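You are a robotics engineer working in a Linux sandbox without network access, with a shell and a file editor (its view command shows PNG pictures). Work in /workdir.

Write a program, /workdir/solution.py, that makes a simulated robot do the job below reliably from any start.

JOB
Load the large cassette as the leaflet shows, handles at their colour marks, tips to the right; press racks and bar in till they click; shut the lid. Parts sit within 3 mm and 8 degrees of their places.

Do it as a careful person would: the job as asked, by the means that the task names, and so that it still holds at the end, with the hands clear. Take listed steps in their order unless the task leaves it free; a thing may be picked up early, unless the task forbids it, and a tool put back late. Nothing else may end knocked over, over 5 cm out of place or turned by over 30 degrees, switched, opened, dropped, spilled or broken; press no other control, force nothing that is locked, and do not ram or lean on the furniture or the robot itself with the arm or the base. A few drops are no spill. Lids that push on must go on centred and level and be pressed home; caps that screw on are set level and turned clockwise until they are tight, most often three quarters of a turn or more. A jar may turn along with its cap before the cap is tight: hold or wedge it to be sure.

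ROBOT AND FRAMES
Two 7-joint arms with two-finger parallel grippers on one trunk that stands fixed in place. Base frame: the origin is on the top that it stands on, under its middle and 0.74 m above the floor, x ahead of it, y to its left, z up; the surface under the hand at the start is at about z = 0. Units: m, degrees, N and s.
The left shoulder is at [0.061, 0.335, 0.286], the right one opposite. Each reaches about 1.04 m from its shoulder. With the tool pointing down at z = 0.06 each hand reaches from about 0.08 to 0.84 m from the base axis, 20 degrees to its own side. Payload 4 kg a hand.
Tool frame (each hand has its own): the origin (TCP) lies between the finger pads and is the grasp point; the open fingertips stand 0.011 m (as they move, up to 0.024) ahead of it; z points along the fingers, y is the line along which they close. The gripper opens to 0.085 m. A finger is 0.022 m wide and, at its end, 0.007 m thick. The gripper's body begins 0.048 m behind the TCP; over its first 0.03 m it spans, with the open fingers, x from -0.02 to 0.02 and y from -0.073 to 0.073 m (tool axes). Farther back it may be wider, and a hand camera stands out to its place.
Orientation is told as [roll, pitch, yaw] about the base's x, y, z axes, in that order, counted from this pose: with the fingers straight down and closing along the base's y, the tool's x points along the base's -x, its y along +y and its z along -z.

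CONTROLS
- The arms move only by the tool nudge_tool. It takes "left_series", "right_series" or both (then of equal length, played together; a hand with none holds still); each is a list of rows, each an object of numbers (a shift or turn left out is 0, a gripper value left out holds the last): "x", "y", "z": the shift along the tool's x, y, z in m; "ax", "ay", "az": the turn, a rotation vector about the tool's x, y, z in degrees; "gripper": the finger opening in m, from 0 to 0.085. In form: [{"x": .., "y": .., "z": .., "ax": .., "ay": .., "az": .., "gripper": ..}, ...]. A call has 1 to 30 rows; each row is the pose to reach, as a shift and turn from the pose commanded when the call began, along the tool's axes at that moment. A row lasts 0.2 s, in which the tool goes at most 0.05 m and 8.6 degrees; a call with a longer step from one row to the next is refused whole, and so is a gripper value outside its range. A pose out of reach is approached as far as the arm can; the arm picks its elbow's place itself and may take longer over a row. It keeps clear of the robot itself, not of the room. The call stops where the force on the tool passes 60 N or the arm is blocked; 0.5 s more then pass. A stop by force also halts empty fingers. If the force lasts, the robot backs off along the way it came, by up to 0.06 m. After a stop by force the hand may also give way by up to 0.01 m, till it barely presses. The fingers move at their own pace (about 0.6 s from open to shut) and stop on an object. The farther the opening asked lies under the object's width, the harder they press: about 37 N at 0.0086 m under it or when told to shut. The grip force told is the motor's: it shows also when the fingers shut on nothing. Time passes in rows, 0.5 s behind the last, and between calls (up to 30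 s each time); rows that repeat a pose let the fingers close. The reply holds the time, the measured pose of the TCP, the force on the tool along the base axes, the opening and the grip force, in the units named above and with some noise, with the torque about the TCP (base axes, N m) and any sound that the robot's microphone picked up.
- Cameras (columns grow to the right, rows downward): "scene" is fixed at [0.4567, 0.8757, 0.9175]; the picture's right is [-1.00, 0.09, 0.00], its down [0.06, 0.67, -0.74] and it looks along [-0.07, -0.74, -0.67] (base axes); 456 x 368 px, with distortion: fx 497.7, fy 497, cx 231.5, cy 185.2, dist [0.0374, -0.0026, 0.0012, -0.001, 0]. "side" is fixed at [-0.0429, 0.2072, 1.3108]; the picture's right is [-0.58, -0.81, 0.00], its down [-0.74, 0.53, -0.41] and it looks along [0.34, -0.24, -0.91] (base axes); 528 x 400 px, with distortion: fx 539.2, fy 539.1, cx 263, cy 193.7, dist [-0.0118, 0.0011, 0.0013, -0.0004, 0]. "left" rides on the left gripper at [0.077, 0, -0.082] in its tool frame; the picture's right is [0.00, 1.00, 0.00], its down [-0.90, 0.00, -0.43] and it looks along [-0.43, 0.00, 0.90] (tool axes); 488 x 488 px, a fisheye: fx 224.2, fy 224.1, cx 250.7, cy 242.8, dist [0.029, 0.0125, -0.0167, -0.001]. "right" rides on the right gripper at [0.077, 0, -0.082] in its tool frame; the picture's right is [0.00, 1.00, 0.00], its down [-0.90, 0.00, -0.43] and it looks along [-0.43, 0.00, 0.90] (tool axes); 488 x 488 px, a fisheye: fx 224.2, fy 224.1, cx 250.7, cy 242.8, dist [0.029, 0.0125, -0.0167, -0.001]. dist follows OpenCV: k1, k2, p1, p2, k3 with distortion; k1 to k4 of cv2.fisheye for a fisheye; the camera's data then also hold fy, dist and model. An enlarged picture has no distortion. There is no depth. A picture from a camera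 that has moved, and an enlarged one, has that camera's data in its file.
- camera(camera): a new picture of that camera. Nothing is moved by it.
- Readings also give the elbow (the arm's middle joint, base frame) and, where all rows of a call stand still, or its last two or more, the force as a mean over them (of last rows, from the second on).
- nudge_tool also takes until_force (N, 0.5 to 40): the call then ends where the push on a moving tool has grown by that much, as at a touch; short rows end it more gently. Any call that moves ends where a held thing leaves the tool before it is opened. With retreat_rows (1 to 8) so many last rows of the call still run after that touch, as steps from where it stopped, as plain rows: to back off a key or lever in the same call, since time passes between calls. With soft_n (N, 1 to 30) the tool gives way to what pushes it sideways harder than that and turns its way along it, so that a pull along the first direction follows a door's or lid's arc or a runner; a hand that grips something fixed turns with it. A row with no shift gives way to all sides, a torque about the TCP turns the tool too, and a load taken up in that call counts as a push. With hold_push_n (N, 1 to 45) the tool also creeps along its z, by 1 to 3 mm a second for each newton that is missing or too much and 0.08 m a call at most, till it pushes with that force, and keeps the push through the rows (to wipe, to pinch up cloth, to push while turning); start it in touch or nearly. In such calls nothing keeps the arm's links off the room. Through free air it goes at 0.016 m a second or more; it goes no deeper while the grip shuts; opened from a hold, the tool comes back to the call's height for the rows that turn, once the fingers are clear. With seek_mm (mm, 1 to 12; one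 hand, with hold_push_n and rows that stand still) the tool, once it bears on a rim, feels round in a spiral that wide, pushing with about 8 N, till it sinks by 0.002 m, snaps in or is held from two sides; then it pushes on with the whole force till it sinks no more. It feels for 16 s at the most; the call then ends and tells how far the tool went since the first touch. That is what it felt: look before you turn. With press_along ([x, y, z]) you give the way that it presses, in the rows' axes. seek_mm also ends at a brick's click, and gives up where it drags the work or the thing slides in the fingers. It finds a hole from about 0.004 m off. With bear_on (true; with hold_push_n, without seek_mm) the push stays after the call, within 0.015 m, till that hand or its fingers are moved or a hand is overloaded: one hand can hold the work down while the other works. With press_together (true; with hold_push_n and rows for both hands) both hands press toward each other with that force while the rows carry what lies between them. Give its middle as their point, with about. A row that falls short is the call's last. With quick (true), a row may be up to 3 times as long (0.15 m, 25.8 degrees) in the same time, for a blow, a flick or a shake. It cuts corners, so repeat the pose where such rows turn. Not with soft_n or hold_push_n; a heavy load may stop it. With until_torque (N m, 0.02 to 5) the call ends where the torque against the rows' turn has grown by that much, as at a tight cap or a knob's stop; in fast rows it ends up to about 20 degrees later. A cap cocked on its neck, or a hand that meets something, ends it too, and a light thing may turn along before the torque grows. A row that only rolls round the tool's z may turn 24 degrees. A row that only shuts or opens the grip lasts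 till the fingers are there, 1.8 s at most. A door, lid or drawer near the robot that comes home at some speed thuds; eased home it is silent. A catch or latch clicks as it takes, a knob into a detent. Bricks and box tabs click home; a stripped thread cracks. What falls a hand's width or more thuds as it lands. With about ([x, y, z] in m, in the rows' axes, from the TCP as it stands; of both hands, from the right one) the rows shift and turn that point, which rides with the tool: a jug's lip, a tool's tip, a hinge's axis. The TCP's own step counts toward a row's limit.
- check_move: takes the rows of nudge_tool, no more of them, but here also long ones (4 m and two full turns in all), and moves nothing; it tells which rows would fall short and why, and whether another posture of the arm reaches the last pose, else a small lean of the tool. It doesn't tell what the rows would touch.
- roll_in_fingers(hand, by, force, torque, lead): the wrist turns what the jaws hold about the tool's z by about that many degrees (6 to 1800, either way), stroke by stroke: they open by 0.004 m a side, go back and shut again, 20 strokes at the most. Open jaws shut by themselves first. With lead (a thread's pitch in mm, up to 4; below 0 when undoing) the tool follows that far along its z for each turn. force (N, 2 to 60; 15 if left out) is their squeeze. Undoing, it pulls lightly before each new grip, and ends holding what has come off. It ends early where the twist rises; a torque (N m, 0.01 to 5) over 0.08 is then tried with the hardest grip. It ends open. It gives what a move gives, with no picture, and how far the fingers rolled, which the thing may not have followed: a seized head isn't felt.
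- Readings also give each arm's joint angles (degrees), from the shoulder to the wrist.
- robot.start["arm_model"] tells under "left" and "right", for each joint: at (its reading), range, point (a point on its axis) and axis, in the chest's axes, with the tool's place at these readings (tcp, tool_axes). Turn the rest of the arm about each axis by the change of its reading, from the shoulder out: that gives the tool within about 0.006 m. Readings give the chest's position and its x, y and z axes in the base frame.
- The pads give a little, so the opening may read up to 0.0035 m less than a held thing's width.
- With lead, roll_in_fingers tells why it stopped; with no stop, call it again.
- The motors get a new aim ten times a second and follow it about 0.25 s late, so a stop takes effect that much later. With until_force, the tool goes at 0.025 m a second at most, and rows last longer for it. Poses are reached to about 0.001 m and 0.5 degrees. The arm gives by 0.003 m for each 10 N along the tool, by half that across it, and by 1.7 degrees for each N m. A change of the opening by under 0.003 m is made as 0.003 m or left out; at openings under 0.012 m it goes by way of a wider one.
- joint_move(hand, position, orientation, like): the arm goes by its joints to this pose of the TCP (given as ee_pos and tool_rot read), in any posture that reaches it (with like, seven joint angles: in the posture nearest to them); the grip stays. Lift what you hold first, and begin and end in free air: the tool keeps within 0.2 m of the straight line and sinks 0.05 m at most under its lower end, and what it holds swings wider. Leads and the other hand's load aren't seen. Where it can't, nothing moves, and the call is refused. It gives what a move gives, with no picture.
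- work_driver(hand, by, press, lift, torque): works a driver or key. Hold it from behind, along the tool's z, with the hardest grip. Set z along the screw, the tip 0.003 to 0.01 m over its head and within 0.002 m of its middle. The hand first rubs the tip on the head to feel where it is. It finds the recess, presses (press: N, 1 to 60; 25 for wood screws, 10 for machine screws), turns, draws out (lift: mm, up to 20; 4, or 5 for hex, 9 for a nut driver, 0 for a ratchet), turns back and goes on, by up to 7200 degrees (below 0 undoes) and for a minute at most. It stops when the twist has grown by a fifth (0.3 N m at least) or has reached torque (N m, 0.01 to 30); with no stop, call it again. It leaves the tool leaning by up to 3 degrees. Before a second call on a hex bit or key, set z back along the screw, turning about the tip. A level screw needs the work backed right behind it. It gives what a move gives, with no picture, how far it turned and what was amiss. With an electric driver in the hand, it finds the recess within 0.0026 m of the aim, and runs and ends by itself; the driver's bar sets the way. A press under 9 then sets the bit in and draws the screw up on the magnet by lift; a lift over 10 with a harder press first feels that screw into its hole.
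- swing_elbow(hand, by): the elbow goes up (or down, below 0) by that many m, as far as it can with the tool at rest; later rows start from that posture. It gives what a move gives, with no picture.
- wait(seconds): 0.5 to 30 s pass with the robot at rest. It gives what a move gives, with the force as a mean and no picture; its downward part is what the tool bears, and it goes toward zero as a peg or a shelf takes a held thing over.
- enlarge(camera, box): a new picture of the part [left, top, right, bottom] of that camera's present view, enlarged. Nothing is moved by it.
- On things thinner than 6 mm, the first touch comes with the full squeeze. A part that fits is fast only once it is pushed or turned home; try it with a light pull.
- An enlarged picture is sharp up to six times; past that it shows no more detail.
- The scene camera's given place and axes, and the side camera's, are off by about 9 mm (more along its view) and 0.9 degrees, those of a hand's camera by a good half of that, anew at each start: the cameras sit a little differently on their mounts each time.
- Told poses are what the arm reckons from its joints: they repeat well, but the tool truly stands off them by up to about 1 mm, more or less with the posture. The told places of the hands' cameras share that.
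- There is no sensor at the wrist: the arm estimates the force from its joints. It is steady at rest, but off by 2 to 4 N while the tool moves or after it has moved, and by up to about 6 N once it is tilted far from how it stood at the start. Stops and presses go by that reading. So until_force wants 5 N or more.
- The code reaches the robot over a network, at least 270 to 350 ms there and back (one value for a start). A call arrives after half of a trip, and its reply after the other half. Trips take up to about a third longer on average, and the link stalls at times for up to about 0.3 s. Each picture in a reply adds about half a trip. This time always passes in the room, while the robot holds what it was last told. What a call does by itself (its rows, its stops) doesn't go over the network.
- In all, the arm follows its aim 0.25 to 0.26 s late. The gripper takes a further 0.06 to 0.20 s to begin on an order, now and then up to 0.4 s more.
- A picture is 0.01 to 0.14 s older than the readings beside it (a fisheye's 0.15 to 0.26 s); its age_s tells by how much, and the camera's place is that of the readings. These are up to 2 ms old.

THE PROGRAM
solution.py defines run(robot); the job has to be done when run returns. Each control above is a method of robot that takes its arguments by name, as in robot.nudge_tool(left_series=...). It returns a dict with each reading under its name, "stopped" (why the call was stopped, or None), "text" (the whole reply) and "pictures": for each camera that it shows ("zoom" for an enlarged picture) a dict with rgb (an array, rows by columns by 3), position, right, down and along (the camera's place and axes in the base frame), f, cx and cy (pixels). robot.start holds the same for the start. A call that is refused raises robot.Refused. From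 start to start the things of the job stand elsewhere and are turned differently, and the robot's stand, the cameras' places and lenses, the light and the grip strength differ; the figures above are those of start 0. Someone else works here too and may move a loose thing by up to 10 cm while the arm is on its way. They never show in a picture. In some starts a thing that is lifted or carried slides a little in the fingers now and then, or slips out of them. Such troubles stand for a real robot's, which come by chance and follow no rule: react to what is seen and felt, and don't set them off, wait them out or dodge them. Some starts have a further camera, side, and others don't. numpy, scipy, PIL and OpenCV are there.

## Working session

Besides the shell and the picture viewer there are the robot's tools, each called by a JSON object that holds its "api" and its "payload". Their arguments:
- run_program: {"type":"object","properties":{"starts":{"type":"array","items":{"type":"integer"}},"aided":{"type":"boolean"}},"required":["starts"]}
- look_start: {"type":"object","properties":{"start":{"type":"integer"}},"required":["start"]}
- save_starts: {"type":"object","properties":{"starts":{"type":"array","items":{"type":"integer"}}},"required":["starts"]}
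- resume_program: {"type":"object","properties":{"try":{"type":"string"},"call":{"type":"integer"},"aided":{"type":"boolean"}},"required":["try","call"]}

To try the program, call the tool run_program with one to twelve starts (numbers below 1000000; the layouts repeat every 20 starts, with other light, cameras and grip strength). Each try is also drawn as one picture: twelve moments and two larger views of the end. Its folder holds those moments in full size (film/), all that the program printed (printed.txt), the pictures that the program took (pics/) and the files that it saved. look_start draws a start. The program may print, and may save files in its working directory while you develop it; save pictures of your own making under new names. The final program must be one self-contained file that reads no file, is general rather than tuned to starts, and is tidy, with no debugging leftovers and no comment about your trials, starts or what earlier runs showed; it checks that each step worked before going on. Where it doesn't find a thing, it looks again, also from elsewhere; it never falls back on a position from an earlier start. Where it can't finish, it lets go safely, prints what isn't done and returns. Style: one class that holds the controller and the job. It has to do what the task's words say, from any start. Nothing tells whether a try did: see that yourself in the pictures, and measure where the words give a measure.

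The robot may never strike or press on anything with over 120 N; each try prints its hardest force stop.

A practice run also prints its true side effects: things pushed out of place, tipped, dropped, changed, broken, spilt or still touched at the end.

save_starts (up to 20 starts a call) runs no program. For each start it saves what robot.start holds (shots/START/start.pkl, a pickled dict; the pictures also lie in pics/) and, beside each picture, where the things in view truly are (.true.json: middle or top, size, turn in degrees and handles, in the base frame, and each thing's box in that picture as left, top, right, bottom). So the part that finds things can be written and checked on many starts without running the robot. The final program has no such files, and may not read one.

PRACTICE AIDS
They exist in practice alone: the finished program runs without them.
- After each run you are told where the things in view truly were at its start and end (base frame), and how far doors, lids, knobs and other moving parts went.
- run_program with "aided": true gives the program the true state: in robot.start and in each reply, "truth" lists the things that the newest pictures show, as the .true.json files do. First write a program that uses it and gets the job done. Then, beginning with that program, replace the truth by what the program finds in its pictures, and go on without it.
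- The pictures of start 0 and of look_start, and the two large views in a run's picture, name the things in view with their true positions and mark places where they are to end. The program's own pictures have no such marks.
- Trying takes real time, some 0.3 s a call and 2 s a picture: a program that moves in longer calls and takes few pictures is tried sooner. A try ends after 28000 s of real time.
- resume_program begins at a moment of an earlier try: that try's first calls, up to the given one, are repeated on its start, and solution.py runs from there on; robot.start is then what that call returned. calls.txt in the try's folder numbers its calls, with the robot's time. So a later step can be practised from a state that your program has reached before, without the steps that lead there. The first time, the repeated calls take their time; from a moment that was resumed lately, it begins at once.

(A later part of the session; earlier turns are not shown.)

```bash
cd /workdir; cat src/c_see.py src/d_find.py
```

```text
    # ------------------------------------------------------------------ pictures

    @staticmethod
    def told_eye(picture):
        eye = frame(picture["position"])
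        axes = np.array([picture[axis] for axis in ("right", "down", "along")]).T
        eye[:3, :3] = Rotation.from_matrix(axes).as_matrix()
        return eye

    def fisheye_radius(self, angle):
        """Distance from a fisheye picture's centre, in focal lengths, of a ray (in radians)."""
        angle = np.minimum(angle, 1.3)
        return angle * np.polyval(np.r_[self.lens["dist"][::-1], 1], angle ** 2)

    def to_pixels(self, view, rays):
        aside = length(rays[..., :2])
        if view.fisheye:
            scale = self.fisheye_radius(np.arctan2(aside, rays[..., 2])) / np.maximum(aside, 1e-9)
        else:
            scale = 1 / np.maximum(rays[..., 2], 0.2 * aside + 1e-9)
        return view.centre + view.focal * rays[..., :2] * scale[..., None]

    def eye(self, view):
        return view.told @ self.mount_error

    def project(self, view, points):
        return self.to_pixels(view, moved(inverse(self.eye(view)), points))

    def unproject(self, view, pixels, height):
        """Where the rays through pixels meet a level plane."""
        rays = (pixels - view.centre) / view.focal
        if view.fisheye:
            angles = np.linspace(0, 1.25, 200)
            rays = unit(rays) * np.tan(np.interp(length(rays), self.fisheye_radius(angles),
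                                                 angles))[:, None]
        eye = self.eye(view)
        rays = np.c_[rays, np.ones(len(rays))] @ eye[:3, :3].T
        return eye[:3, 3] + rays * ((height - eye[2, 3]) / np.minimum(rays[:, 2], -0.05))[:, None]

    def pixel_size(self, view, point):
        """The length that one pixel spans at a point."""
        ray = moved(inverse(self.eye(view)), [point])[0]
        return max(length(ray) if view.fisheye else ray[2], 0.02) / view.focal

    def look(self, points=None):
        """A picture from the hand camera: its whole view, or enlarged to hold the points."""
        if points is None:
            picture = self.robot.camera(camera="right")["pictures"]["right"]
        else:
            lens = SimpleNamespace(told=self.tool @ self.mount, fisheye=True, focal=self.lens["f"],
                                   centre=np.array([self.lens["cx"], self.lens["cy"]]))
            pixels = self.project(lens, points)
            pixels = lens.centre + (pixels - lens.centre).clip(-200, (200, 130))
            half = np.clip(np.ptp(pixels, axis=0).max() / 2 + 14, 45, 165)
            middle = ((pixels.min(0) + pixels.max(0)) / 2).clip(half + 20, 467 - half)
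            frame_box = np.r_[middle - half, middle + half].round().astype(int).tolist()
            picture = self.robot.enlarge(camera="right", box=frame_box)["pictures"]["zoom"]
        return self.develop(picture)

    def develop(self, picture):
        """A picture at twice its size, with its colours named and what blocks it marked."""
        rgb = picture["rgb"].astype(np.float32) / 255
        if self.balance is None:
            hue, saturation, value = cv2.split(cv2.cvtColor(rgb, cv2.COLOR_RGB2HSV))
            table = (abs(hue - 140) < 60) & (abs(saturation - 0.2) < 0.14) & (value > 0.35)
            self.balance = (TABLE_RGB / np.median(rgb[table], axis=0)).astype(np.float32)
        rgb = cv2.resize(cv2.GaussianBlur(rgb, (0, 0), 0.5) * self.balance, (976, 976),
                         interpolation=cv2.INTER_CUBIC).clip(0)
        zoom = 976 / len(picture["rgb"])
        view = SimpleNamespace(rgb=rgb, told=self.told_eye(picture), focal=zoom * picture["f"],
                               centre=zoom * (np.array([picture["cx"], picture["cy"]]) + 0.5) - 0.5,
                               fisheye=picture.get("model") == "fisheye")
        blind = np.ones(rgb.shape[:2], np.uint8)
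        blind[3:-3, 3:-3] = 0
        if view.fisheye:
            blind[length(np.indices(blind.shape).T - view.centre[::-1]).T > 1.05 * view.focal] = 1
        balls = self.hand_balls(self.reading["right_grip_width"])
        rays = moved(inverse(self.mount @ self.mount_error), balls[:, :3])
        for ray, radius in zip(rays, 1.1 * balls[:, 3] + 0.0012):
            if ray[2] > 0.5 * radius:
                across = unit(np.cross(ray, X))
                rim = ray + radius * RING @ np.array([across, unit(np.cross(ray, across))])
                cv2.fillConvexPoly(blind, self.to_pixels(view, rim).astype(np.int32), 1)
        view.blind = blind > 0
        hue, saturation, value = cv2.split(cv2.cvtColor(rgb, cv2.COLOR_RGB2HSV))
        value = value / np.percentile(value[~view.blind][::7], 75)
        view.masks = {name: (abs(wrap(hue - middle)) < 14) & (saturation > least) & (value > 0.15)
                      for name, (middle, least) in HUES.items()}
        view.masks["black"] = (value < 0.4) & (saturation < 0.3)
        view.table = (abs(hue - 150) < 14) & (abs(saturation - 0.17) < 0.06) & (value > 0.45)
        return view

    def cover(self, view, solids, extra=0.0):
        """The pixels that solids take up."""
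        mask = np.zeros(view.blind.shape, np.uint8)
        for solid in solids:
            ends = corners(solid, extra)
            edges = np.linspace(ends[:, None], ends, 5).reshape(-1, 3)
            cv2.fillConvexPoly(mask, cv2.convexHull(self.project(view, edges).astype(np.int32)), 1)
        return mask > 0

    def blocked(self, view):
        """The pixels where the hand or the lid hides the table."""
        if self.cassette is None:
            return view.blind
        return view.blind | self.cover(view, [self.lid_solid()])

    def go_see(self, points, distance, away_from=()):
        """Bring the camera to where it sees all the points well from about that distance.

        It keeps to one side, across the points' length, of the places of the views away_from.
        """
        middle = points.mean(0)
        shifts = np.linspace(-0.6, 0.6, 7) * distance
        spots = grid(shifts, shifts, np.array([1, 1.2, 1.5, 1.9]) * distance, [0], [0],
                     np.arange(0, 360, 30))
        spots[:, :3] += middle
        poses = self.poses_at(spots)
        poses[:, :3, 3] -= poses[:, :3, :3] @ self.mount[:3, 3]
        eyes = spots[:, None, :3]
        rays = unit((points - eyes) @ poses[:, :3, :3])
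        hidden = ((rays @ self.mount[:3, 2] < 0.66) | (-rays[..., 0] > 0.53 * rays[..., 2]))
        if self.cassette is not None:
            lid = self.lid_solid()
            near, far = moved(inverse(lid.pose), eyes), moved(inverse(lid.pose), points)
            crossing = far + (near - far) * (far[:, 2] / (far[:, 2] - near[..., 2]))[..., None]
            hidden |= (near[..., 2] * far[:, 2] < 0) & (abs(crossing) < lid.half + 0.008).all(-1)
        costs = (20 * hidden.mean(1) + 3 * length(spots[:, :3] - middle) / distance
                 + 4 * length(spots[:, :2] - middle[:2]) / distance
                 + 2 * length(poses[:, :3, 3] - self.tool[:3, 3]) + (self.twist(poses) / 130) ** 4
                 + abs(self.twist(poses) - self.twist(self.tool)) / 150)
        across = np.linalg.svd((points - middle)[:, :2])[2][1]
        for view in away_from:
            costs += 10 * (abs((spots[:, :2] - view.told[:2, 3]) @ across) < 0.28 * distance)
        costs += 50 * (self.room_distance(poses[:, :3, 3]) < 0.03)
        stage = poses, self.laden_balls(), self.solids(without=self.held)
        self.travel(poses[self.easiest(costs, [stage], 0.015)[0]])

    # ------------------------------------------------------------------ finding the parts

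    def silhouette(self, view, shape, pose):
        mask = np.zeros(view.blind.shape, np.uint8)
        pixels = np.rint(16 * self.project(view, moved(pose, shape.vertices))).astype(np.int32)
        for face in shape.faces:
            cv2.fillPoly(mask, [pixels[face]], 1, shift=4)
        if shape is HANDLE and (inverse(pose) @ self.eye(view))[0, 3] > shape.half[0]:
            mask[self.silhouette(view, COLLAR, pose) > 0] = 0
        return mask

    def overlap(self, part, pose, view, mask, blocked):
        """How well a part covers the coloured pixels about it (0 to 1), and how much is in view."""
        outline = self.silhouette(view, part.shape, pose)
        left, top, width, height = cv2.boundingRect(outline)
        reach = int(min(0.006 / self.pixel_size(view, pose[:3, 3]), 60)) + 1
        window = np.s_[max(top - reach, 0):top + height + reach,
                       max(left - reach, 0):left + width + reach]
        inside, clear = outline[window] > 0, ~blocked[window]
        spill = (mask[window] & grown(inside, reach) & ~inside).sum()
        spill *= 0.4 if part.colour == "black" else 1
        spine = moved(pose, np.outer(np.linspace(-1, 1, 21), part.shape.half * X))
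        return ((inside & mask[window]).sum() / max((inside & clear).sum() + spill, 1),
                1 - lookup(blocked, self.project(view, spine)).mean())

    def layer(self, part, pose, view):
        """A view, with the pixels that may show a part near a pose and those that tell nothing."""
        blocked = view.blind if part is self.held or part.shape is TAB else self.blocked(view)
        blocked = blocked | self.cover(view, self.lookalikes(part), 0.001)
        mask = view.masks[part.colour]
        if part.colour == "black":
            # Slots and most shadows are as dark as the handle, but narrower.
            radius = 0.003 / self.pixel_size(view, pose[:3, 3])
            mask = mask & grown(~grown(~(mask | blocked), radius), radius)
        return view, mask & ~blocked, blocked

    def best_slide(self, part, pose, layers, slide):
        """The shift along a part, up to slide either way, that lays its length on its colour."""
        places, shifts = np.arange(-0.18, 0.18, 0.001), np.linspace(-slide, slide, 81)
        half, scores = part.shape.half, -abs(shifts)
        for view, mask, blocked in layers:
            pixels = self.project(view, moved(pose, np.outer(places, X)))
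            votes = lookup(2.0 * mask + blocked - 1, pixels) * length(np.gradient(pixels, axis=0))
            eye = (inverse(pose) @ self.eye(view))[:3, 3]
            slant = abs(places - eye[0]) * half[1:].min() / length(eye[1:])
            scores += (abs(places - shifts[:, None]) < half[0] + slant) @ votes
        return shifts[scores.argmax()]

    def fit(self, part, guess, views, slack, slide=0.0):
        """Fit a part's outline to its colour in the views, from a guess.

        The guess may be off along the part by the length slide, and else by about slack (three
        shifts and three turns). Returns the pose, its overlap and the share of it in view.
        """
        layers = [self.layer(part, guess, view) for view in views]
        fields = []
        for view, mask, blocked in layers:
            outside, inside = (cv2.distanceTransform(side.astype(np.uint8), cv2.DIST_L2, 5)
                               for side in (~mask, mask | blocked))
            field = np.where(mask, 0.5 - inside, outside - 0.5).clip(-300, 300)
            fields.append(cv2.GaussianBlur(field, (0, 0), 1) * self.pixel_size(view, guess[:3, 3]))

        def misfit(change):
            trial, fringe = guess @ frame(change[:3], change[3:6]), change[6]
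            return np.concatenate([sample(field, self.project(view, moved(trial, rim))) + fringe
                                   for view, field, rim in zip(views, fields, rims)])

        step, pose = np.zeros(7), guess
        for noise in (0.004, 0.002, 0.001, 0.0005, 0.0003):
            if noise == 0.002:
                guess = guess @ frame((step[0] + self.best_slide(part, pose, layers, slide)) * X)
                step[0] = 0
                pose = guess @ frame(step[:3], step[3:6])
            rims = []
            for view, _, blocked in layers:
                outline = cv2.morphologyEx(self.silhouette(view, part.shape, pose),
                                           cv2.MORPH_GRADIENT, np.ones((3, 3))) > 0
                pixels = self.project(view, moved(pose, part.shape.rims))
                rims.append(part.shape.rims[lookup(outline & ~grown(blocked, 4), pixels)])
            step = settle(misfit, np.r_[slack, 0.0004], noise, step)
            pose = guess @ frame(step[:3], step[3:6])
        overlaps, shares = np.array([self.overlap(part, pose, *layer) for layer in layers]).T
        return pose, np.average(overlaps, weights=shares + 1e-6), shares.mean()

    def lookalikes(self, part):
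        """What may be mistaken for a part, or hide it: its mark and the bar, or the other rack."""
        others = [self.bar] if part.shape is HANDLE else self.racks if part.shape is RACK else []
        solids = [solid for other in others if other is not part and other.pose is not None
                  and (part.shape is RACK or other.seat is not None)
                  for solid in self.part_solids(other)]
        if part.shape is HANDLE:
            row = ROWS[self.marks.index(part.colour)]
            solids.append(box(self.cassette, (MARK_X, row, FLOOR), (0.013, 0.008, 0.0005)))
        return solids

    def blobs(self, view, mask, height, least, most):
        """Patches of a mask whose area lies between least and most, as points on a level plane."""
        count, labels, stats, middles = cv2.connectedComponentsWithStats(mask.astype(np.uint8))
        for label, middle in enumerate(self.unproject(view, middles[1:], height), 1):
            area = stats[label, cv2.CC_STAT_AREA] * self.pixel_size(view, middle) ** 2
            if least < area < most and length(middle[:2] - view.told[:2, 3]) < view.told[2, 3]:
                yield self.unproject(view, np.argwhere(labels == label)[:, ::-1], height)

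    def sightings(self, part, view):
        """Poses and overlaps of the things in a view that look like a part."""
        mask = view.masks[part.colour] & ~self.blocked(view)
        mask &= ~self.cover(view, self.lookalikes(part), 0.002)
        for points in self.blobs(view, mask, 0.012, 3e-4, 5e-3):
            spread, axes = np.linalg.eigh(np.cov(points[:, :2].T))
            width, extent = np.sqrt(12 * spread.clip(0))
            if extent > max(3 * width, 0.045) and extent < 0.24:
                guess = frame(points.mean(0), bearing(axes[:, 1]) * Z)
                slide = abs(part.shape.half[0] - extent / 2) + 0.004
                yield max((self.fit(part, guess @ frame(turn=roll * X), [view],
                                    self.slack(part, 0.012, 5), slide)
                           for roll in ((0, 90, -90, 180) if part.shape is RACK else (0,))),
                          key=lambda sighting: sighting[1])

    @staticmethod
    def slack(part, shift, turn):
        """How far a part that lies loose may be from a guess."""
        return (shift, shift, shift, 0.01 if part.shape is HANDLE else turn / 4, turn, turn)

    def spot(self, part, views):
        """Where in the views a part may lie: up to three poses, the likeliest first."""
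< truncated lines 265-276 >
...       if all(length(pose[:2, 3] - other[:2, 3]) > 0.03 for other in poses):
                poses.append(pose)
        return poses[:3]

    @staticmethod
    def attitude(part, pose):
        """The quarter turn about its length in which a part lies; 0 is upright."""
        roll = 90 * round(roll_of(pose) / 90)
        return roll if part.shape is RACK else roll % 180 if part.shape is BAR else 0

    @staticmethod
    def level_slack(pose):
        """How far a part may be from a guess whose height and tilt are known."""
        upward = abs(pose[2, :3])
        return np.r_[0.006 * (1.001 - upward), 4 * (upward + 0.001)]

    def measure(self, part, views, search=False, least_share=0.3):
        """Refine a loose part's pose from close views; False if it isn't about there.

        A part that seems to lie level on the table, the rest or its seat is taken to do so.
        """
        slack = self.slack(part, 0.006, 4)
        pose, overlap, share = self.fit(part, part.pose, views, slack, 0.012)
        for guess in self.spot(part, views)[:1] if search and overlap < 0.9 else ():
            rival = self.fit(part, guess, views, slack)
            if rival[1] > overlap + 0.03:
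                pose, overlap, share = rival
        level = about(Z, bearing(pose[:3, 0])) @ about(X, self.attitude(part, pose))
        height = min((abs(level[2, :3]) @ part.shape.half, part.seat_height),
                     key=lambda height: abs(height - pose[2, 3]))
        sunken = moved(pose, part.shape.vertices)[:, 2].min() < -0.003
        if sunken or (abs(height - pose[2, 3]) < 0.004 and abs(pose[2, 0]) < 0.06):
            level[:3, 3] = *pose[:2, 3], height
            laid = self.fit(part, level, views, self.level_slack(level))
            if sunken or laid[1] > overlap - 0.06:
                pose, overlap, share = laid
        found = overlap > 0.7 and share > least_share
        if found:
            part.pose = pose @ about(X, -roll_of(pose) if part.shape is HANDLE else 0)
        return found

    def find_tip(self, part, views):
        """Turn an instrument's frame round if its steel tip shows at the other end."""
        contrasts = []
        for end in (1, -1):
            strip = grid(end * np.arange(0.063, 0.083, 0.001), np.arange(-12, 13) * 0.0006, [0])
            seen = []
            for view in views:
                pixels = self.project(view, moved(part.pose, strip)).reshape(-1, 25, 2)
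                colours = np.stack([sample(plane, pixels) for plane in cv2.split(view.rgb)], -1)
                ridge = np.minimum(length(colours[:, 7:18] - colours[:, :11]),
                                   length(colours[:, 7:18] - colours[:, 14:]))
                if lookup(self.blocked(view), pixels).mean() < 0.3:
                    seen.append(np.median(ridge.max(1)))
            contrasts.append(np.mean(seen or [0.065]))
        if contrasts[1] > max(1.5 * contrasts[0], 0.06):
            part.pose = part.pose @ about(Z, 180)

    # ------------------------------------------------------------------ finding the cassette

    def spot_cassette(self, views):
        """Find the row of colour marks, and with it the cassette and the marks' order."""
        marks = grid(MARK_X + np.array([-0.008, 0, 0.008]), ROWS, (-0.004, 0.004))
        marks = np.c_[marks[:, 0], marks[:, 1] + marks[:, 2], np.full(36, FLOOR)]
        gaps = grid([MARK_X], np.arange(-4, 5) * 0.025, [FLOOR])
        floor = grid(np.linspace(-0.05, 0.08, 6), ROWS, [FLOOR])
        best = 0
        for view in views:
            spots = []
            for colour in HANDLE_COLOURS[1:]:
                for points in self.blobs(view, view.masks[colour] & ~view.blind, FLOOR, 1e-4, 3e-3):
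                    points = points[::len(points) // 400 + 1]
                    crowd = np.exp(-(length(points[:, None] - points) / 0.012) ** 2).sum(1)
                    spots.append(points[crowd.argmax()])
            poses = [frame(first * (1, 1, 0), (bearing(second - first) - 90) * Z)
                     @ frame((-MARK_X, -row, 0))
                     for first, second in itertools.permutations(spots, 2)
                     if 0.04 < length(second - first) < 0.135 for row in ROWS[:4]]
            if not poses:
                continue
            poses = np.array(poses)
            masks = np.stack([view.masks[colour] & ~view.blind for colour in HANDLE_COLOURS], -1)
            shares = lookup(masks, self.project(view, moved(poses, marks)))
            shares = shares.reshape(-1, 3, 6, 2, 6).mean((1, 3))
            scores = (np.minimum(shares.max(1).sum(1), shares.max(2).sum(1))
                      - 3 * lookup(masks, self.project(view, moved(poses, gaps))).any(-1).mean(1)
                      - 3 * lookup(view.table, self.project(view, moved(poses, floor))).mean(1))
            index = scores.argmax()
            if scores[index] > max(best, 3):
                best, self.cassette = scores[index], poses[index]
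                order = max(itertools.permutations(range(6)),
                            key=lambda colours: shares[index, range(6), colours].sum())
                if not any(part.done for part in self.parts):
                    self.marks = tuple(HANDLE_COLOURS[colour] for colour in order)
        return best > 0

    def fit_cassette(self, views, calibrate=False):
        """Fit the cassette, and perhaps the camera's mount, to the edges of marks and slots.

        Returns the share of the edges in view that then fit.
        """
        clutter = [solid for part in self.parts if part.pose is not None
                   for solid in self.part_solids(part)] + self.cassette_solids()[1:]
        slack = (0.01, 0.01, 5) + ((0.005, 0.005, 0.008, 0.7, 0.7, 0.7) if calibrate else ())
        cassette, mount_error, step = self.cassette, self.mount_error, np.zeros(len(slack))

        def misfit(change):
            self.cassette = cassette @ frame((change[0], change[1], 0), change[2] * Z)
            if calibrate:
                self.mount_error = mount_error @ frame(change[3:6], change[6:])
            return np.concatenate([((self.project(view, moved(self.cassette, points)) - pixels)
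                                    * normals).sum(1) for view, points, pixels, normals in found])

        hidden = [grown(view.blind, 6) | self.cover(view, clutter, 0.0005) for view in views]
        for reach in (0.016, 0.006, 0.002, 0.0012):
            found = []
            for view, mask in zip(views, hidden):
                edges = EDGES[~lookup(mask, self.project(view, moved(self.cassette, EDGES[:, :3])))]
                found.append((view,) + self.find_edges(view, edges, reach))
            step = settle(misfit, slack, reach / 6, step)
            errors = misfit(step)
        return (abs(errors) < 0.0005).sum() / max(len(errors), 60)

    def find_edges(self, view, edges, reach):
        """Seek edges of the cassette's floor: from afar by the marks' colours, else by contrast.

        Returns their points, their pixels, and normals that turn pixel differences into lengths.
        """
        offsets = np.linspace(-reach, reach, 25)
        tracks = self.project(view, moved(self.cassette, edges[:, None, :3]
                                          + offsets[:, None] * edges[:, None, 3:]))
        on_mark = edges[:, :1] < -0.065
        if reach > 0.003:
            rows = abs(edges[:, 1:2] - ROWS).argmin(1)
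            inside = np.array([lookup(view.masks[colour], tracks) & (colour != "black")
                               for colour in self.marks])[rows, range(len(edges))]
            strength = -np.gradient(1.0 * inside, axis=1) * on_mark
        else:
            colours = np.stack([sample(view.rgb[..., channel], tracks) for channel in range(3)], -1)
            slopes = np.gradient(colours, axis=1)
            strength = np.where(on_mark, length(slopes), slopes.sum(-1))
        strength = ndimage.gaussian_filter1d(strength, 1, axis=1)
        rows, peak = np.arange(len(edges)), strength[:, 1:-1].argmax(1) + 1
        before, top, after = (strength[rows, peak + shift] for shift in (-1, 0, 1))
        fine = ((after - before) / np.maximum(2 * (2 * top - before - after), 1e-6)).clip(-1, 1)
        stride = (tracks[:, -1] - tracks[:, 0]) / 24
        along = self.project(view, moved(self.cassette, edges[:, :3]
                                         + 1e-4 * np.cross(edges[:, 3:], Z))) - tracks[:, 12]
        normals = along[:, ::-1] * (1, -1)
        normals *= (reach / 12 / ((normals * stride).sum(1) + 1e-12))[:, None]
        pixels = tracks[rows, peak] + fine[:, None] * stride
        return edges[top > 0, :3], pixels[top > 0], normals[top > 0]

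    # ------------------------------------------------------------------ looking round

    def survey(self):
        """Look over all the table from above; note the cassette, the parts and the free room."""
        self.survey_views = []
        for x, y in SURVEY_SPOTS:
            self.go_see(grid((x - 0.27, x, x + 0.27), (y - 0.12, y + 0.12), [0]), 0.48)
            self.survey_views.append(self.look())
        if not self.spot_cassette(self.survey_views):
            raise RuntimeError("the cassette is not to be seen")
        for part in reversed(self.parts):
            if part.pose is None:
                part.pose = next(iter(self.spot(part, self.survey_views)), None)
        self.place_rest()
        self.map_room()

    def place_rest(self):
        """Take the instrument rest to lie under the six handles, if they lie side by side."""
        poses = np.array([part.pose for part in self.instruments
                          if part.pose is not None and part.seat is None])
        if len(poses) == 6:
            along = np.linalg.svd(poses[:, :2, 0])[2][0]
            middle = poses[:, :3, 3].mean(0)
            if length(poses[:, :3, 3] - middle).max() < 0.11:
                self.rest = frame(middle * (1, 1, 0), bearing(along) * Z)

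    def map_room(self):
        """Space is empty where a ray has passed on its way to the table or to a known thing."""
        cells = ROOM_CORNER + CELL * np.indices(ROOM_CELLS).reshape(3, -1).T
        empty = cells[:, 2] > CEILING
        for view in self.survey_views:
            known = self.cover(view, self.loose_solids() + [self.lid_solid()], 0.02)
            bare = cv2.blur(((view.table | known) & ~view.blind).astype(np.float32), (9, 9)) > 0.5
            empty |= lookup(~grown(~bare | view.blind, 6), self.project(view, cells))
        empty = np.maximum.accumulate(empty.reshape(ROOM_CELLS), axis=2)
        self.room = CELL * (ndimage.distance_transform_edt(empty)
                            - (ndimage.distance_transform_edt(~empty) - 1).clip(0))

    def tray_points(self):
        return moved(self.cassette, grid((-0.1, 0, 0.1), (-0.088, 0, 0.088), [FLOOR]))

    def calibrate(self):
        """Learn how the camera sits on the hand from views of the cassette from all sides."""
        facing = bearing(self.cassette[:3, 3] - SHOULDER) + 180
        twists = np.array([-100, 0, 100]) * np.copysign(1, -self.twist(self.tool))
        views = []
        for twist, aside in zip(twists, (-0.04, 0.04, 0)):
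            above = moved(self.cassette, [(aside, -0.01, 0.28)])[0]
            self.travel(frame(above, (facing + twist) * Z) @ DOWN @ frame(-0.03 * X))
            views.append(self.look(self.tray_points()))
        self.go_see(self.tray_points(), 0.22)
        views.append(self.look(self.tray_points()))
        self.fit_cassette(views, calibrate=True)
        if self.fit_cassette(views, calibrate=True) < 0.7:
            self.mount_error = np.eye(4)
            raise RuntimeError("the views of the cassette do not agree")

    def track_cassette(self, views):
        """Follow the cassette, and what lies in it, in views; False if it isn't about there."""
        before = self.cassette
        if self.fit_cassette(views) < 0.55:
            self.cassette = before
            return False
        self.carry_contents(before)
        return True

    def carry_contents(self, before):
        for part in self.parts:
            if part.seat is not None and part.pose is not None:
                part.pose = self.cassette @ inverse(before) @ part.pose

    def find_cassette(self):
        """Get two close views of the cassette, searching for it if it has been moved."""
        for attempt in range(4):
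            views = []
            for _ in range(2):
                self.go_see(self.tray_points(), 0.22 + 0.03 * attempt, views)
                views.append(self.look(self.tray_points()))
            if self.track_cassette(views):
                return views
            before = self.cassette
            self.go_see(self.tray_points(), 0.4)
            if not self.spot_cassette([self.look()]):
                self.survey()
            self.carry_contents(before)
        raise RuntimeError("the cassette is not to be made out")

    @staticmethod
    def points_round(part, margin):
        reach = part.shape.half[0] + margin + (0.02 if part.shape is HANDLE else 0)
        level = frame(part.pose[:3, 3], bearing(part.pose[:3, 0]) * Z)
        return moved(level, grid(np.linspace(-reach, reach, 5), (-margin, margin), [0]))

    def inspect(self, part):
        """Look closely at where a part is thought to be; False if it is not about there."""
        self.go_see(self.points_round(part, 0.012), 0.22)
        views = [self.look(self.points_round(part, 0.07))]
        if not self.measure(part, views, search=True):
            return False
        self.go_see(self.points_round(part, 0.012), 0.22, views)
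        views.append(self.look(self.points_round(part, 0.07)))
        if not self.measure(part, views):
            return False
        if part.shape is HANDLE and part.seat is None:
            self.find_tip(part, views)
            for other in self.instruments:
                if other is not part and other.pose is not None and not self.in_tray(other):
                    self.measure(other, views, least_share=0.75)
            self.place_rest()
        return True

    def in_tray(self, part):
        """Whether a part lies in the cassette or on it."""
        return (part.pose is not None
                and (abs(inverse(self.cassette) @ part.pose)[:2, 3] < (0.102, 0.09)).all())

    def find(self, part):
        """Measure a part's pose: where it was, else round about there, else anywhere."""
        searches = [self.survey_views, None]
        if part.pose is not None:
            if self.inspect(part):
                return
            self.go_see(self.points_round(part, 0.1), 0.36)
            searches[0] = [self.look()]
        for views in searches:
            if views is None:
                self.survey()
            for part.pose in self.spot(part, views or self.survey_views):
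                if self.inspect(part):
                    return
        part.pose = None
        raise RuntimeError("it is not to be seen")
```

```bash
cd /workdir; cat src/e_plan.py src/g_job.py; cat dev/t_job.py; cat dev/sh.sh
```

```text
    # ------------------------------------------------------------------ choosing how to handle a part

    def seats(self, part):
        """The poses, in the cassette's frame, in which a part is in its place."""
        if part.shape is HANDLE:
            return frame([(HANDLE_X, ROWS[self.marks.index(part.colour)], HANDLE_Z)])
        sides = [0]
        if part.shape is RACK:
            sides = [side for side in (-RACK_X, RACK_X) if not any(
                rack.done and rack is not part and rack.seat[0, 3] * side > 0
                for rack in self.racks)]
        return np.array([frame((side, 0, part.seat_height), yaw * Z)
                         for side in sides for yaw in (-90, 90)])

    def is_due(self, part):
        """Whether all that belongs under a part is in its place."""
        return all(other.done for other in self.parts if other.seat_height < part.seat_height)

    def side_grasps(self, part):
        """Tool poses in a part's frame that take it across from above, their costs and its width."""
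        roll = self.attitude(part, part.pose)
        width, height = 2 * abs(about(X, roll)[1:3, 1:3]) @ part.shape.half[1:]
        if part.shape is HANDLE:
            middle, places, leans = 0.01, np.r_[-0.054, -0.015:0.021:0.005], np.arange(-28, 29, 7)
        else:
            middle, places, leans = 0, np.linspace(-0.05, 0.05, 5), [0]
        place, lean, pitch, flip = grid(places, leans, np.arange(-40, 41, 10), (0, 180)).T
        depth = 0.0075 if roll else min(height - 0.0005 * (part.shape is BAR), 0.0105)
        tips = (max(height / 2 - depth, 0.0015 - part.pose[2, 3])
                + FINGER_HALF_WIDTH * np.sin(np.radians(abs(pitch))))
        grasps = (about(X, lean - roll) @ frame(np.outer(middle + place, X) + np.outer(tips, Z))
                  @ about(Y, pitch) @ about(Z, flip) @ DOWN @ frame(-self.fingertip(width) * Z))
        # The camera should see a good length of the part, from the fingers to its end.
        eyes, side = grasps @ self.mount, np.sign(grasps[:, 0, 0])
        near, far = (unit(np.outer(x, X) - eyes[:, :3, 3])
                     for x in (middle + place + 0.015 * side, part.shape.half[0] * side))
        unseen = ((18 - np.degrees(length(far - near))).clip(0) / 4) ** 2
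        unseen += 3 * ((far * eyes[:, :3, 2]).sum(1) < 0.66)
        return grasps, (pitch / 20) ** 2 + (lean / 25) ** 2 + abs(place) / 0.025 + unseen, width

    def tooth_grasps(self, roll):
        """Tool poses in the frame of a rack that lies on its side, that take it by a tooth."""
        place, lean = grid((0, -0.025, 0.025), (10, 5, 0)).T
        corner = frame(np.outer(place, X) + 0.0037 * Z)
        return (corner @ about(X, -roll) @ about(Z, roll) @ DOWN @ about(Y, -lean)
                @ frame((FINGER_HALF_WIDTH, 0, -self.fingertip(TOOTH))),
                abs(place) / 0.01 + (10 - lean) / 10)

    def pick_stages(self, part, poses, opening):
        balls, solids = self.hand_balls(opening), self.solids(without=part)
        return [(poses, balls, solids), (poses @ frame(-APPROACH * Z), balls, solids)]

    def put_stages(self, part, poses, opening):
        balls, solids = self.hand_balls(opening), self.solids(without=part)
        return [(poses, balls, solids), (frame(APPROACH * Z) @ poses, balls, solids)]

    def plan(self, part):
        """The easiest way on with a part: to its seat, or else to a free spot on the table.

        A plan has the grasp, the finger openings, and either the seat or the roll at which to
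        set the part down and the grasp that is to follow.
        """
        roll = self.attitude(part, part.pose)
        grasps, costs, width = self.side_grasps(part)
        grip = dict(width=width, opening=width + 0.011, squeeze=0.0, seat=None)
        picks = self.burden(self.pick_stages(part, part.pose @ grasps, grip["opening"]))
        index = (costs + picks).argmin()
        plans = [SimpleNamespace(**grip, cost=(costs + picks)[index] + DETOUR * (1 + part.detours),
                                 grasp=grasps[index], roll=roll, then=None)]
        if roll == 0 and self.is_due(part):
            seats = self.seats(part)
            if part.shape is HANDLE:
                seats = seats @ about(X, np.arange(-14, 15, 7))
            which, how = grid(range(len(seats)), range(len(grasps))).astype(int).T
            puts = self.put_stages(part, self.cassette @ seats[which] @ grasps[how], width + 0.005)
            costs = costs[how] + 10 * abs(seats[which, 2, 1])
            index, cost = self.easiest(costs + picks[how], puts)
            plans.append(SimpleNamespace(**grip | dict(seat=seats[which[index]]), cost=cost,
                                         grasp=grasps[how[index]], roll=0, then=None))
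            # On the bare table the fingers cannot lean to the side.
            index, cost = self.easiest(costs + 1000 * abs(grasps[how, 2, 1]), puts)
            plans[0].then, plans[0].cost = grasps[how[index]], plans[0].cost + cost
        elif part.shape is RACK and abs(roll) == 90:
            grasps, costs = self.tooth_grasps(roll)
            index, cost = self.easiest(costs, self.pick_stages(part, part.pose @ grasps, 0.018))
            plans[0].then = about(X, roll) @ grasps[0]
            plans.append(SimpleNamespace(width=TOOTH, opening=0.018, squeeze=0.008, seat=None,
                                         cost=cost, grasp=grasps[index], roll=roll / 5, then=None))
        elif roll:
            plans[0].roll = roll - np.copysign(50, roll)
        return min(plans, key=lambda plan: plan.cost)

    def free_spot(self, part):
        """A pose on the table where the held part can be set down and taken up again."""
        plan = part.plan
        spots = grid(np.arange(0.16, 0.7, 0.035), np.arange(-0.7, 0.35, 0.035), [0],
                     np.arange(0, 360, 15))
        levels = frame(spots[:, :3], spots[:, 3:] * Z)
        ends = 0.103 if part.shape is HANDLE else part.shape.half[0]
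        spine = moved(levels, np.outer(np.linspace(-ends, ends, 7), X) + 0.008 * Z)
        space = np.minimum(self.room_distance(spine),
                           self.distance(spine, self.solids(without=part)[1:])).min(1)
        levels, space = levels[space > 0.025], space[space > 0.025]
        if not len(levels):
            raise RuntimeError("no free spot on the table")
        rolled = about(X, plan.roll)
        poses = levels @ frame(abs(rolled[2, :3]) @ part.shape.half * Z) @ rolled
        then = DOWN @ frame(-0.02 * Z) if plan.then is None else plan.then
        stages = (self.pick_stages(part, poses @ self.grasp, plan.opening)
                  + self.pick_stages(part, frame(0.01 * Z) @ levels @ then, 0.025))
        costs = 2 * length(poses[:, :3, 3] - self.tool[:3, 3]) + 60 * (0.06 - space).clip(0)
        return poses[self.easiest(costs, stages)[0]]

    # ------------------------------------------------------------------ the lid

    def find_lid(self):
        """Measure how far the lid is open by its tab; returns the tab's pose."""
        tab = self.new_part("tab", "teal", TAB, 0)
        angles = np.arange(0, LID_OPEN + 9, 2)
        poses = self.lid_pose(angles) @ frame(-0.1905 * Y)
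        views = []
        for distance in (0.2, 0.3, 0.3):
            points = moved(self.lid_pose(self.lid_angle), grid((-0.04, 0.04), (-0.19, -0.21), [0]))
            self.go_see(points, distance, views)
            views.append(self.look(None if views else points))
            view = views[-1]
            layer = self.layer(tab, poses[0], view)
            best = np.argmax([self.overlap(tab, pose, *layer)[0] for pose in poses])
            pose, overlap, _ = self.fit(tab, poses[best], [view], (0.004, 0.001, 0.004, 1, 1, 1))
            if overlap > 0.6:
                hinged = moved(inverse(self.lid_pose(0)), [pose[:3, 3]])[0]
                self.lid_angle = np.degrees(np.arctan2(hinged[2], -hinged[1]))
                return pose
        raise RuntimeError("the lid's tab is not to be seen")

    def swing_lid(self):
        """Pinch the tab by its sides and lead the lid down along its arc."""
        shares = np.linspace(0, 1, 26)
        lids = self.lid_pose(self.lid_angle + shares * (5 - self.lid_angle))
        first, last, flip = grid(np.arange(-40, 61, 10), np.arange(-50, 41, 10), (-90, 90)).T
        leans = first + np.outer(shares, last - first)
        turns = (self.cassette * (1, 1, 1, 0) + np.diag([0, 0, 0, 1])) @ about(X, leans)
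        pinch = frame(-0.004 * Y + 0.0175 * Z) @ about(Z, flip) @ DOWN
        paths = frame(moved(lids, [-0.196 * Y])) @ turns @ pinch
        balls, solids = self.hand_balls(0.05), self.solids(lid=False)
        stages = [(paths[0] @ frame(-0.04 * Z), balls, solids)]
        stages += [(poses, balls, solids + [box(lid, (0, -0.092, 0), (0.102, 0.09, 0.001))])
                   for poses, lid in zip(paths[::5], lids[::5])]
        twists = self.twist(paths)
        costs = (first / 30) ** 2 + (last / 30) ** 2 + 50 * (abs(np.diff(twists, axis=0)).max(0) > 90)
        path = paths[:, self.easiest(costs, stages)[0]]
        self.set_fingers(0.064)
        self.travel(path[0] @ frame(-0.04 * Z))
        if self.feel(path[0], 8):
            raise RuntimeError("the fingers met something")
        self.set_fingers(0.035)
        if not self.holds():
            raise RuntimeError("the fingers missed the tab")
        self.follow(path[1:])
        self.lid_angle = 3
        self.set_fingers(0.064)
        self.glide(self.tool @ frame(-0.05 * Z))

    def shut_lid(self):
        """Take the lid one step nearer to being shut; True once it is seen to be."""
        if self.lid_angle > 60:
            self.find_cassette()
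        tab = self.find_lid()
        if self.lid_angle > 12:
            self.swing_lid()
        elif not self.latched:
            points = moved(tab, [(x, 0.02, 0.002) for x in (0, 0.02, -0.02)])
            self.latched = self.press_on(points, self.solids(lid=False), 45)
        else:
            return True
        return False

    # ------------------------------------------------------------------ the job

    def get_ready(self):
        self.park_left_arm()
        self.go_home()
        self.survey()
        self.calibrate()
        return True

    def load(self, count):
        """Take the next step in loading the cassette; True once so many parts are in place."""
        if self.reading["right_joint angles"][5] < 0:
            self.go_home()
        if self.tray_in_doubt:
            self.review()
        elif self.held:
            self.set_aside()
        else:
            # The end rows come first, since there the hand must lean over the next row.
            by_colour = {part.colour: part for part in self.instruments}
            order = [by_colour[self.marks[row]] for row in (0, 5, 4, 3, 2, 1)]
            waiting = [part for part in self.racks + order + [self.bar] if not part.done]
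            astray = [part for part in waiting if self.in_tray(part)]
            self.advance(max(astray, key=lambda part: part.pose[2, 3], default=waiting[0]))
        return sum(part.done for part in self.parts) >= count

    def persist(self, step, *arguments):
        """Repeat a step until it has reached its goal, backing off after each setback."""
        for _ in range(ATTEMPTS):
            try:
                if step(*arguments):
                    return
            except (RuntimeError, self.robot.Refused) as setback:
                print(f"Setback: {setback}")
                self.back_off()
        raise RuntimeError("too many setbacks")

    def do_job(self):
        self.persist(self.get_ready)
        for count in range(1, len(self.parts) + 1):
            self.persist(self.load, count)
        self.persist(self.shut_lid)
        self.go_see(self.tray_points(), 0.35)


def _fmt(v):
    if isinstance(v, np.ndarray) and v.shape == (4, 4):
        return 'P(%.4f %.4f %.4f y%.1f p%.1f r%.1f)' % (*v[:3, 3], bearing(v[:3, 0]), np.degrees(np.arcsin(v[2, 0].clip(-1, 1))), roll_of(v))
    if isinstance(v, SimpleNamespace):
        if hasattr(v, 'name'): return v.name + ' ' + _fmt(v.pose)
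        if hasattr(v, 'squeeze'): return 'plan c=%.1f seat=%s roll=%s g=%s' % (v.cost, _fmt(v.seat), v.roll, _fmt(v.grasp))
        return '.'
    if isinstance(v, (tuple, list)): return '[' + ' '.join(_fmt(x) for x in v[:4]) + ']'
    if isinstance(v, (float, np.floating)): return '%.3f' % v
    if isinstance(v, np.ndarray): return '~'
    return str(v)
def _wrap(name):
    f = getattr(CassetteLoader, name)
    def g(self, *a, **k):
        if name in ('advance', 'review', 'pick', 'insert', 'set_aside', 'shut_lid', 'survey', 'swing_lid', 'press_on', 'find_cassette', 'find'): _tr('>>', name, _fmt(a[:1]))
        try: r = f(self, *a, **k)
        except RuntimeError as e:
            _tr('  !!', name, e); raise
        if name in ('measure', 'plan', 'fit_cassette', 'check_grasp', 'in_place', 'free_spot', 'find_lid', 'spot'):
            ex = _fmt(self.cassette) if name == 'fit_cassette' else 'in tool ' + _fmt(DOWN @ inverse(self.grasp)) if name == 'check_grasp' else self.lid_angle if name == 'find_lid' else ''
            if name == 'in_place': ex = [np.round(offset(self.cassette @ t, a[0].pose) * (1e3, 1e3, 1e3, 1, 1, 1), 1).tolist() for t in self.seats(a[0]) if length(offset(self.cassette @ t, a[0].pose)[:3]) < 0.02 and abs(offset(self.cassette @ t, a[0].pose)[5]) < 60]
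            _tr('  ', name, _fmt(a[0]) if a and hasattr(a[0], 'name') else '', '->', _fmt(r), ex, 'ov=%.2f/%.2f' % self._ov if name in ('measure', 'check_grasp', 'find_lid') else '')
        if name == 'fit': self._ov = r[1:]
        return r
    setattr(CassetteLoader, name, g)
for _n in ('advance', 'review', 'pick', 'insert', 'set_aside', 'shut_lid', 'survey', 'swing_lid', 'press_on', 'find_cassette', 'find', 'measure', 'plan', 'fit_cassette', 'check_grasp', 'in_place', 'free_spot', 'find_lid', 'fit', 'spot'): _wrap(_n)


def run(robot):
    s = CassetteLoader(_Rec(robot))
    try:
        s.do_job()
        print('DONE t=%.0f' % s.reading['time_s'])
    except Exception:
        print(_tb.format_exc()[-600:])
#!/bin/bash
# sh.sh RUN START from to : compact trace lines
sed -n "$3,$4p" /workdir/runs/$1_start$2/trace.txt | grep -v "enlarge\|camera" | sed -e 's/q \[[^]]*\]//' -e 's/instrument//' -e 's/stopped in row \([0-9]*\) (right hand): \(.\{0,30\}\)[^|]*/STOP\1 \2/' -e 's/right hand out of reach[^|]*/oor/' -e 's/, /,/g' -e 's/ nudge//' | cut -c1-${5:-150}
```

```bash
cd /workdir; wc -l runs/013_start8/trace.txt; grep -n -E ">>|!!|in_place|plan|heard" runs/013_start8/trace.txt | cut -c1-170 | head -30
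```

```text
560 runs/013_start8/trace.txt
4:>> survey []
36:>> advance [first rack P(0.3045 -0.2539 -0.0040 y-173.9 p-1.8 r-0.1)]
37:>> find [first rack P(0.3045 -0.2539 -0.0040 y-173.9 p-1.8 r-0.1)]
44:   in_place first rack P(0.3050 -0.2509 0.0088 y-174.0 p-0.0 r0.0) -> False [] 
45:   plan first rack P(0.3050 -0.2509 0.0088 y-174.0 p-0.0 r0.0) -> plan c=1.3 seat=P(0.0370 0.0000 0.0148 y-90.0 p0.0 r0.0) roll=0 g=P(0.0208 0.0000 0.0238 y180.0 p-10.
46:>> pick [first rack P(0.3050 -0.2509 0.0088 y-174.0 p-0.0 r0.0)]
54:>> insert []
75:>> review []
76:>> find_cassette []
83:   in_place first rack P(0.2209 -0.1169 0.0148 y-84.1 p0.0 r0.0) -> True [[-0.1, -0.0, 0.0, 0.0, -0.0, -0.2]] 
84:>> advance [first rack P(0.2209 -0.1169 0.0148 y-84.1 p0.0 r0.0)]
85:>> find [first rack P(0.2209 -0.1169 0.0148 y-84.1 p0.0 r0.0)]
92:   in_place first rack P(0.2213 -0.1161 0.0148 y-83.7 p-0.0 r0.0) -> True [[-0.8, 0.4, -0.0, 0.0, 0.0, 0.2]] 
93:>> press_on [~]
109:>> review []
110:>> find_cassette []
117:   in_place first rack P(0.2208 -0.1166 0.0148 y-83.5 p0.0 r0.0) -> True [[0.1, -0.2, 0.0, 0.0, -0.0, 0.2]] 
118:>> advance [first rack P(0.2208 -0.1166 0.0148 y-83.5 p0.0 r0.0)]
119:>> find [first rack P(0.2208 -0.1166 0.0148 y-83.5 p0.0 r0.0)]
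128:   in_place first rack P(0.2213 -0.1162 0.0148 y-83.4 p-0.0 r0.0) -> True [[-0.2, 0.2, -0.0, 0.0, 0.0, 0.3]] 
129:>> press_on [~]
145:>> review []
146:>> find_cassette []
153:   in_place first rack P(0.2208 -0.1167 0.0148 y-83.6 p-0.0 r0.0) -> True [[0.2, -0.2, -0.0, 0.0, 0.0, 0.2]] 
154:>> advance [first rack P(0.2208 -0.1167 0.0148 y-83.6 p-0.0 r0.0)]
155:>> find [first rack P(0.2208 -0.1167 0.0148 y-83.6 p-0.0 r0.0)]
162:   in_place first rack P(0.2215 -0.1160 0.0148 y-83.4 p0.0 r0.0) -> True [[-0.5, 0.6, 0.0, 0.0, -0.0, 0.3]] 
163:>> press_on [~]
179:>> review []
180:>> find_cassette []
```

```bash
cd /workdir/dev; ./sh.sh 013 8 54 109 170; cat rec.py | head -70
```

```text
>> insert []
#35 t=82 [0.2232,-0.1367,0.099] [0.1,-9.9,-83.5] F [0.1,-0.2,0.1] g 0.012  
   check_grasp  -> . in tool P(-0.0244 -0.0006 -0.0190 y-0.3 p-10.8 r0.0) ov=0.96/1.00
   fit_cassette  -> 0.726 P(0.1839 -0.1205 0.0000 y6.3 p0.0 r0.0) 
#37 t=85 [0.2239,-0.1377,0.0576] [0.1,-10.7,-83.3] F [1.4,-0.6,0.5] g 0.012  
   check_grasp  -> . in tool P(-0.0249 -0.0010 -0.0187 y-0.2 p-10.5 r-0.0) ov=0.96/1.00
   fit_cassette  -> 0.870 P(0.1838 -0.1202 0.0000 y6.3 p0.0 r0.0) 
#39 t=86 [0.224,-0.1361,0.0586] [0.1,-10.6,-83.8] F [1.3,0.9,-0.2] g 0.012  
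#40 t=89 [0.2237,-0.1374,0.0395] [0.1,-10.6,-83.8] F [0.7,0.5,1.6] g 0.012  STOP8 the force on the tool changed 
#41 t=90 [0.2238,-0.1373,0.0393] [0.1,-10.4,-83.8] F [0.7,-0.3,6.9] g 0.012  
#42 t=91 [0.224,-0.1371,0.0389] [0.1,-10.3,-83.8] F [0.5,-1.2,11.4] g 0.012  
#43 t=92 [0.224,-0.1368,0.0387] [0.1,-10.3,-83.8] F [0.1,-1.4,15.4] g 0.012  
#44 t=93 [0.224,-0.1367,0.0386] [0.1,-10.4,-83.8] F [-0.1,-1.8,21.7] g 0.012  
#45 t=94 [0.224,-0.1367,0.0386] [0.1,-10.5,-83.8] F [-0.3,-2.0,27.4] g 0.012  
#46 t=95 [0.224,-0.1366,0.0385] [-0.1,-10.5,-83.6] F [-0.8,-2.5,33.4] g 0.012  
#47 t=96 [0.2239,-0.1373,0.0389] [-0.1,-10.5,-83.6] F [0.7,-0.1,0.5] g 0.012  
#48 t=98 [0.2238,-0.1372,0.0387] [-0.1,-10.6,-83.6] F [0.9,0.1,0.8] g 0.0172  
#49 t=100 [0.2234,-0.1327,0.0589] [-0.1,-10.5,-83.6] F [1.4,0.2,-0.9] g 0.0172  
#50 t=101 [0.2228,-0.1278,0.089] [-0.1,-10.5,-83.6] F [2.1,0.5,-1.8] g 0.0172  
>> review []
>> find_cassette []
#51 t=103 [0.1836,-0.1965,0.187] [-0.1,0.3,-89.8] F [1.7,0.8,0.0] g 0.0172  
#53 t=106 [0.1178,-0.0701,0.2522] [0.5,0.0,-149.7] F [1.9,0.1,0.3] g 0.0172  
   fit_cassette  -> 0.895 P(0.1841 -0.1209 0.0000 y6.2 p0.0 r0.0) 
   measure first rack P(0.2209 -0.1169 0.0148 y-84.1 p0.0 r0.0) -> True  ov=0.95/1.00
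   in_place first rack P(0.2209 -0.1169 0.0148 y-84.1 p0.0 r0.0) -> True [[-0.1,-0.0,0.0,0.0,-0.0,-0.2]] 
>> advance [first rack P(0.2209 -0.1169 0.0148 y-84.1 p0.0 r0.0)]
>> find [first rack P(0.2209 -0.1169 0.0148 y-84.1 p0.0 r0.0)]
#55 t=109 [0.1441,-0.1168,0.152] [-0.3,-0.3,179.6] F [0.1,0.8,0.4] g 0.0172  
   measure first rack P(0.2213 -0.1168 0.0148 y-83.7 p-0.0 r0.0) -> True  ov=0.91/1.00
#57 t=111 [0.2344,-0.1168,0.1518] [0.1,0.0,179.7] F [1.7,-0.2,0.8] g 0.0172  
   measure first rack P(0.2213 -0.1161 0.0148 y-83.7 p-0.0 r0.0) -> True  ov=0.88/1.00
   in_place first rack P(0.2213 -0.1161 0.0148 y-83.7 p-0.0 r0.0) -> True [[-0.8,0.4,-0.0,0.0,0.0,0.2]] 
>> press_on [~]
#59 t=113 [0.2333,-0.1166,0.1522] [0.2,0.1,-179.8] F [1.2,-0.1,0.8] g 0.0  
#60 t=115 [0.2277,-0.1162,0.0815] [-10.8,-10.6,-134.0] F [0.4,0.3,1.2] g 0.0  
#61 t=119 [0.2273,-0.1154,0.0499] [-10.8,-10.7,-134.0] F [1.1,0.1,2.4] g 0.0  STOP12 the force on the tool changed 
#62 t=120 [0.2283,-0.1153,0.0497] [-10.8,-10.6,-134.0] F [1.5,0.1,6.1] g 0.0  
#63 t=121 [0.2292,-0.1153,0.049] [-10.7,-10.2,-134.1] F [3.3,-1.2,8.0] g 0.0  
#64 t=122 [0.2302,-0.1151,0.0484] [-10.6,-10.1,-134.2] F [3.6,-1.5,12.5] g 0.0  
#65 t=123 [0.2302,-0.1151,0.0483] [-10.6,-10.2,-134.1] F [2.2,-1.6,16.4] g 0.0  
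#66 t=124 [0.2303,-0.115,0.0482] [-10.6,-10.2,-134.1] F [1.8,-1.9,22.3] g 0.0  
#67 t=125 [0.2304,-0.115,0.0482] [-10.6,-10.3,-134.1] F [1.4,-2.2,28.2] g 0.0  
#68 t=126 [0.2304,-0.115,0.0481] [-10.6,-10.3,-134.1] F [1.0,-2.4,33.9] g 0.0  
#69 t=127 [0.2305,-0.1149,0.0481] [-10.7,-10.4,-134.1] F [0.7,-2.6,39.6] g 0.0  
#70 t=128 [0.2305,-0.1149,0.0481] [-10.7,-10.4,-134.0] F [0.3,-2.9,45.4] g 0.0  
#71 t=129 [0.2306,-0.1149,0.048] [-10.7,-10.4,-134.0] F [0.0,-3.2,51.0] g 0.0  
#72 t=130 [0.2291,-0.1152,0.0496] [-10.8,-10.3,-134.1] F [0.9,-0.2,4.5] g 0.0  
#73 t=131 [0.2276,-0.1155,0.0881] [-10.7,-10.4,-134.0] F [1.5,0.5,0.5] g 0.0  
>> review []


import pickle as _pk, time as _time, traceback as _tb
_tf = open('trace.txt', 'w')
_print = print
def _tr(*a): _print(*a, file=_tf, flush=True)
class _Rec:
    def __init__(s, robot):
        s._r = robot; s.start = robot.start; s.Refused = robot.Refused; s.n = 0
        s._f = open('log.pkl', 'wb'); _pk.dump(('start', {}, robot.start), s._f); s._f.flush()
    def __getattr__(s, name):
        def call(**kw):
            s.n += 1
            try:
                rep = getattr(s._r, name)(**kw)
            except s.Refused as e:
                _tr('#%d REFUSED %s %s' % (s.n, name, e)); _pk.dump((name, kw, str(e)), s._f); s._f.flush(); raise
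            _pk.dump((name, kw, rep), s._f); s._f.flush()
            if 'right_ee_pos' in rep:
                extra = [l for l in rep['text'].split('\n') if not l.startswith(('left_', 'right_', 'chest', 'time_s', 'left joints', 'right joints', 'stops so far'))]
                _tr('#%d %s t=%.0f' % (s.n, name[:5], rep['time_s']), list(rep['right_ee_pos']), list(rep['right_tool_rot']), 'F', list(rep['right_ft_force']), 'g', rep['right_grip_width'], 'q', [round(v) for v in rep['right_joint angles']], ' | '.join(extra))
            else:
                _tr('#%d %s' % (s.n, name), kw.get('box', ''))
            return rep
        return call
```

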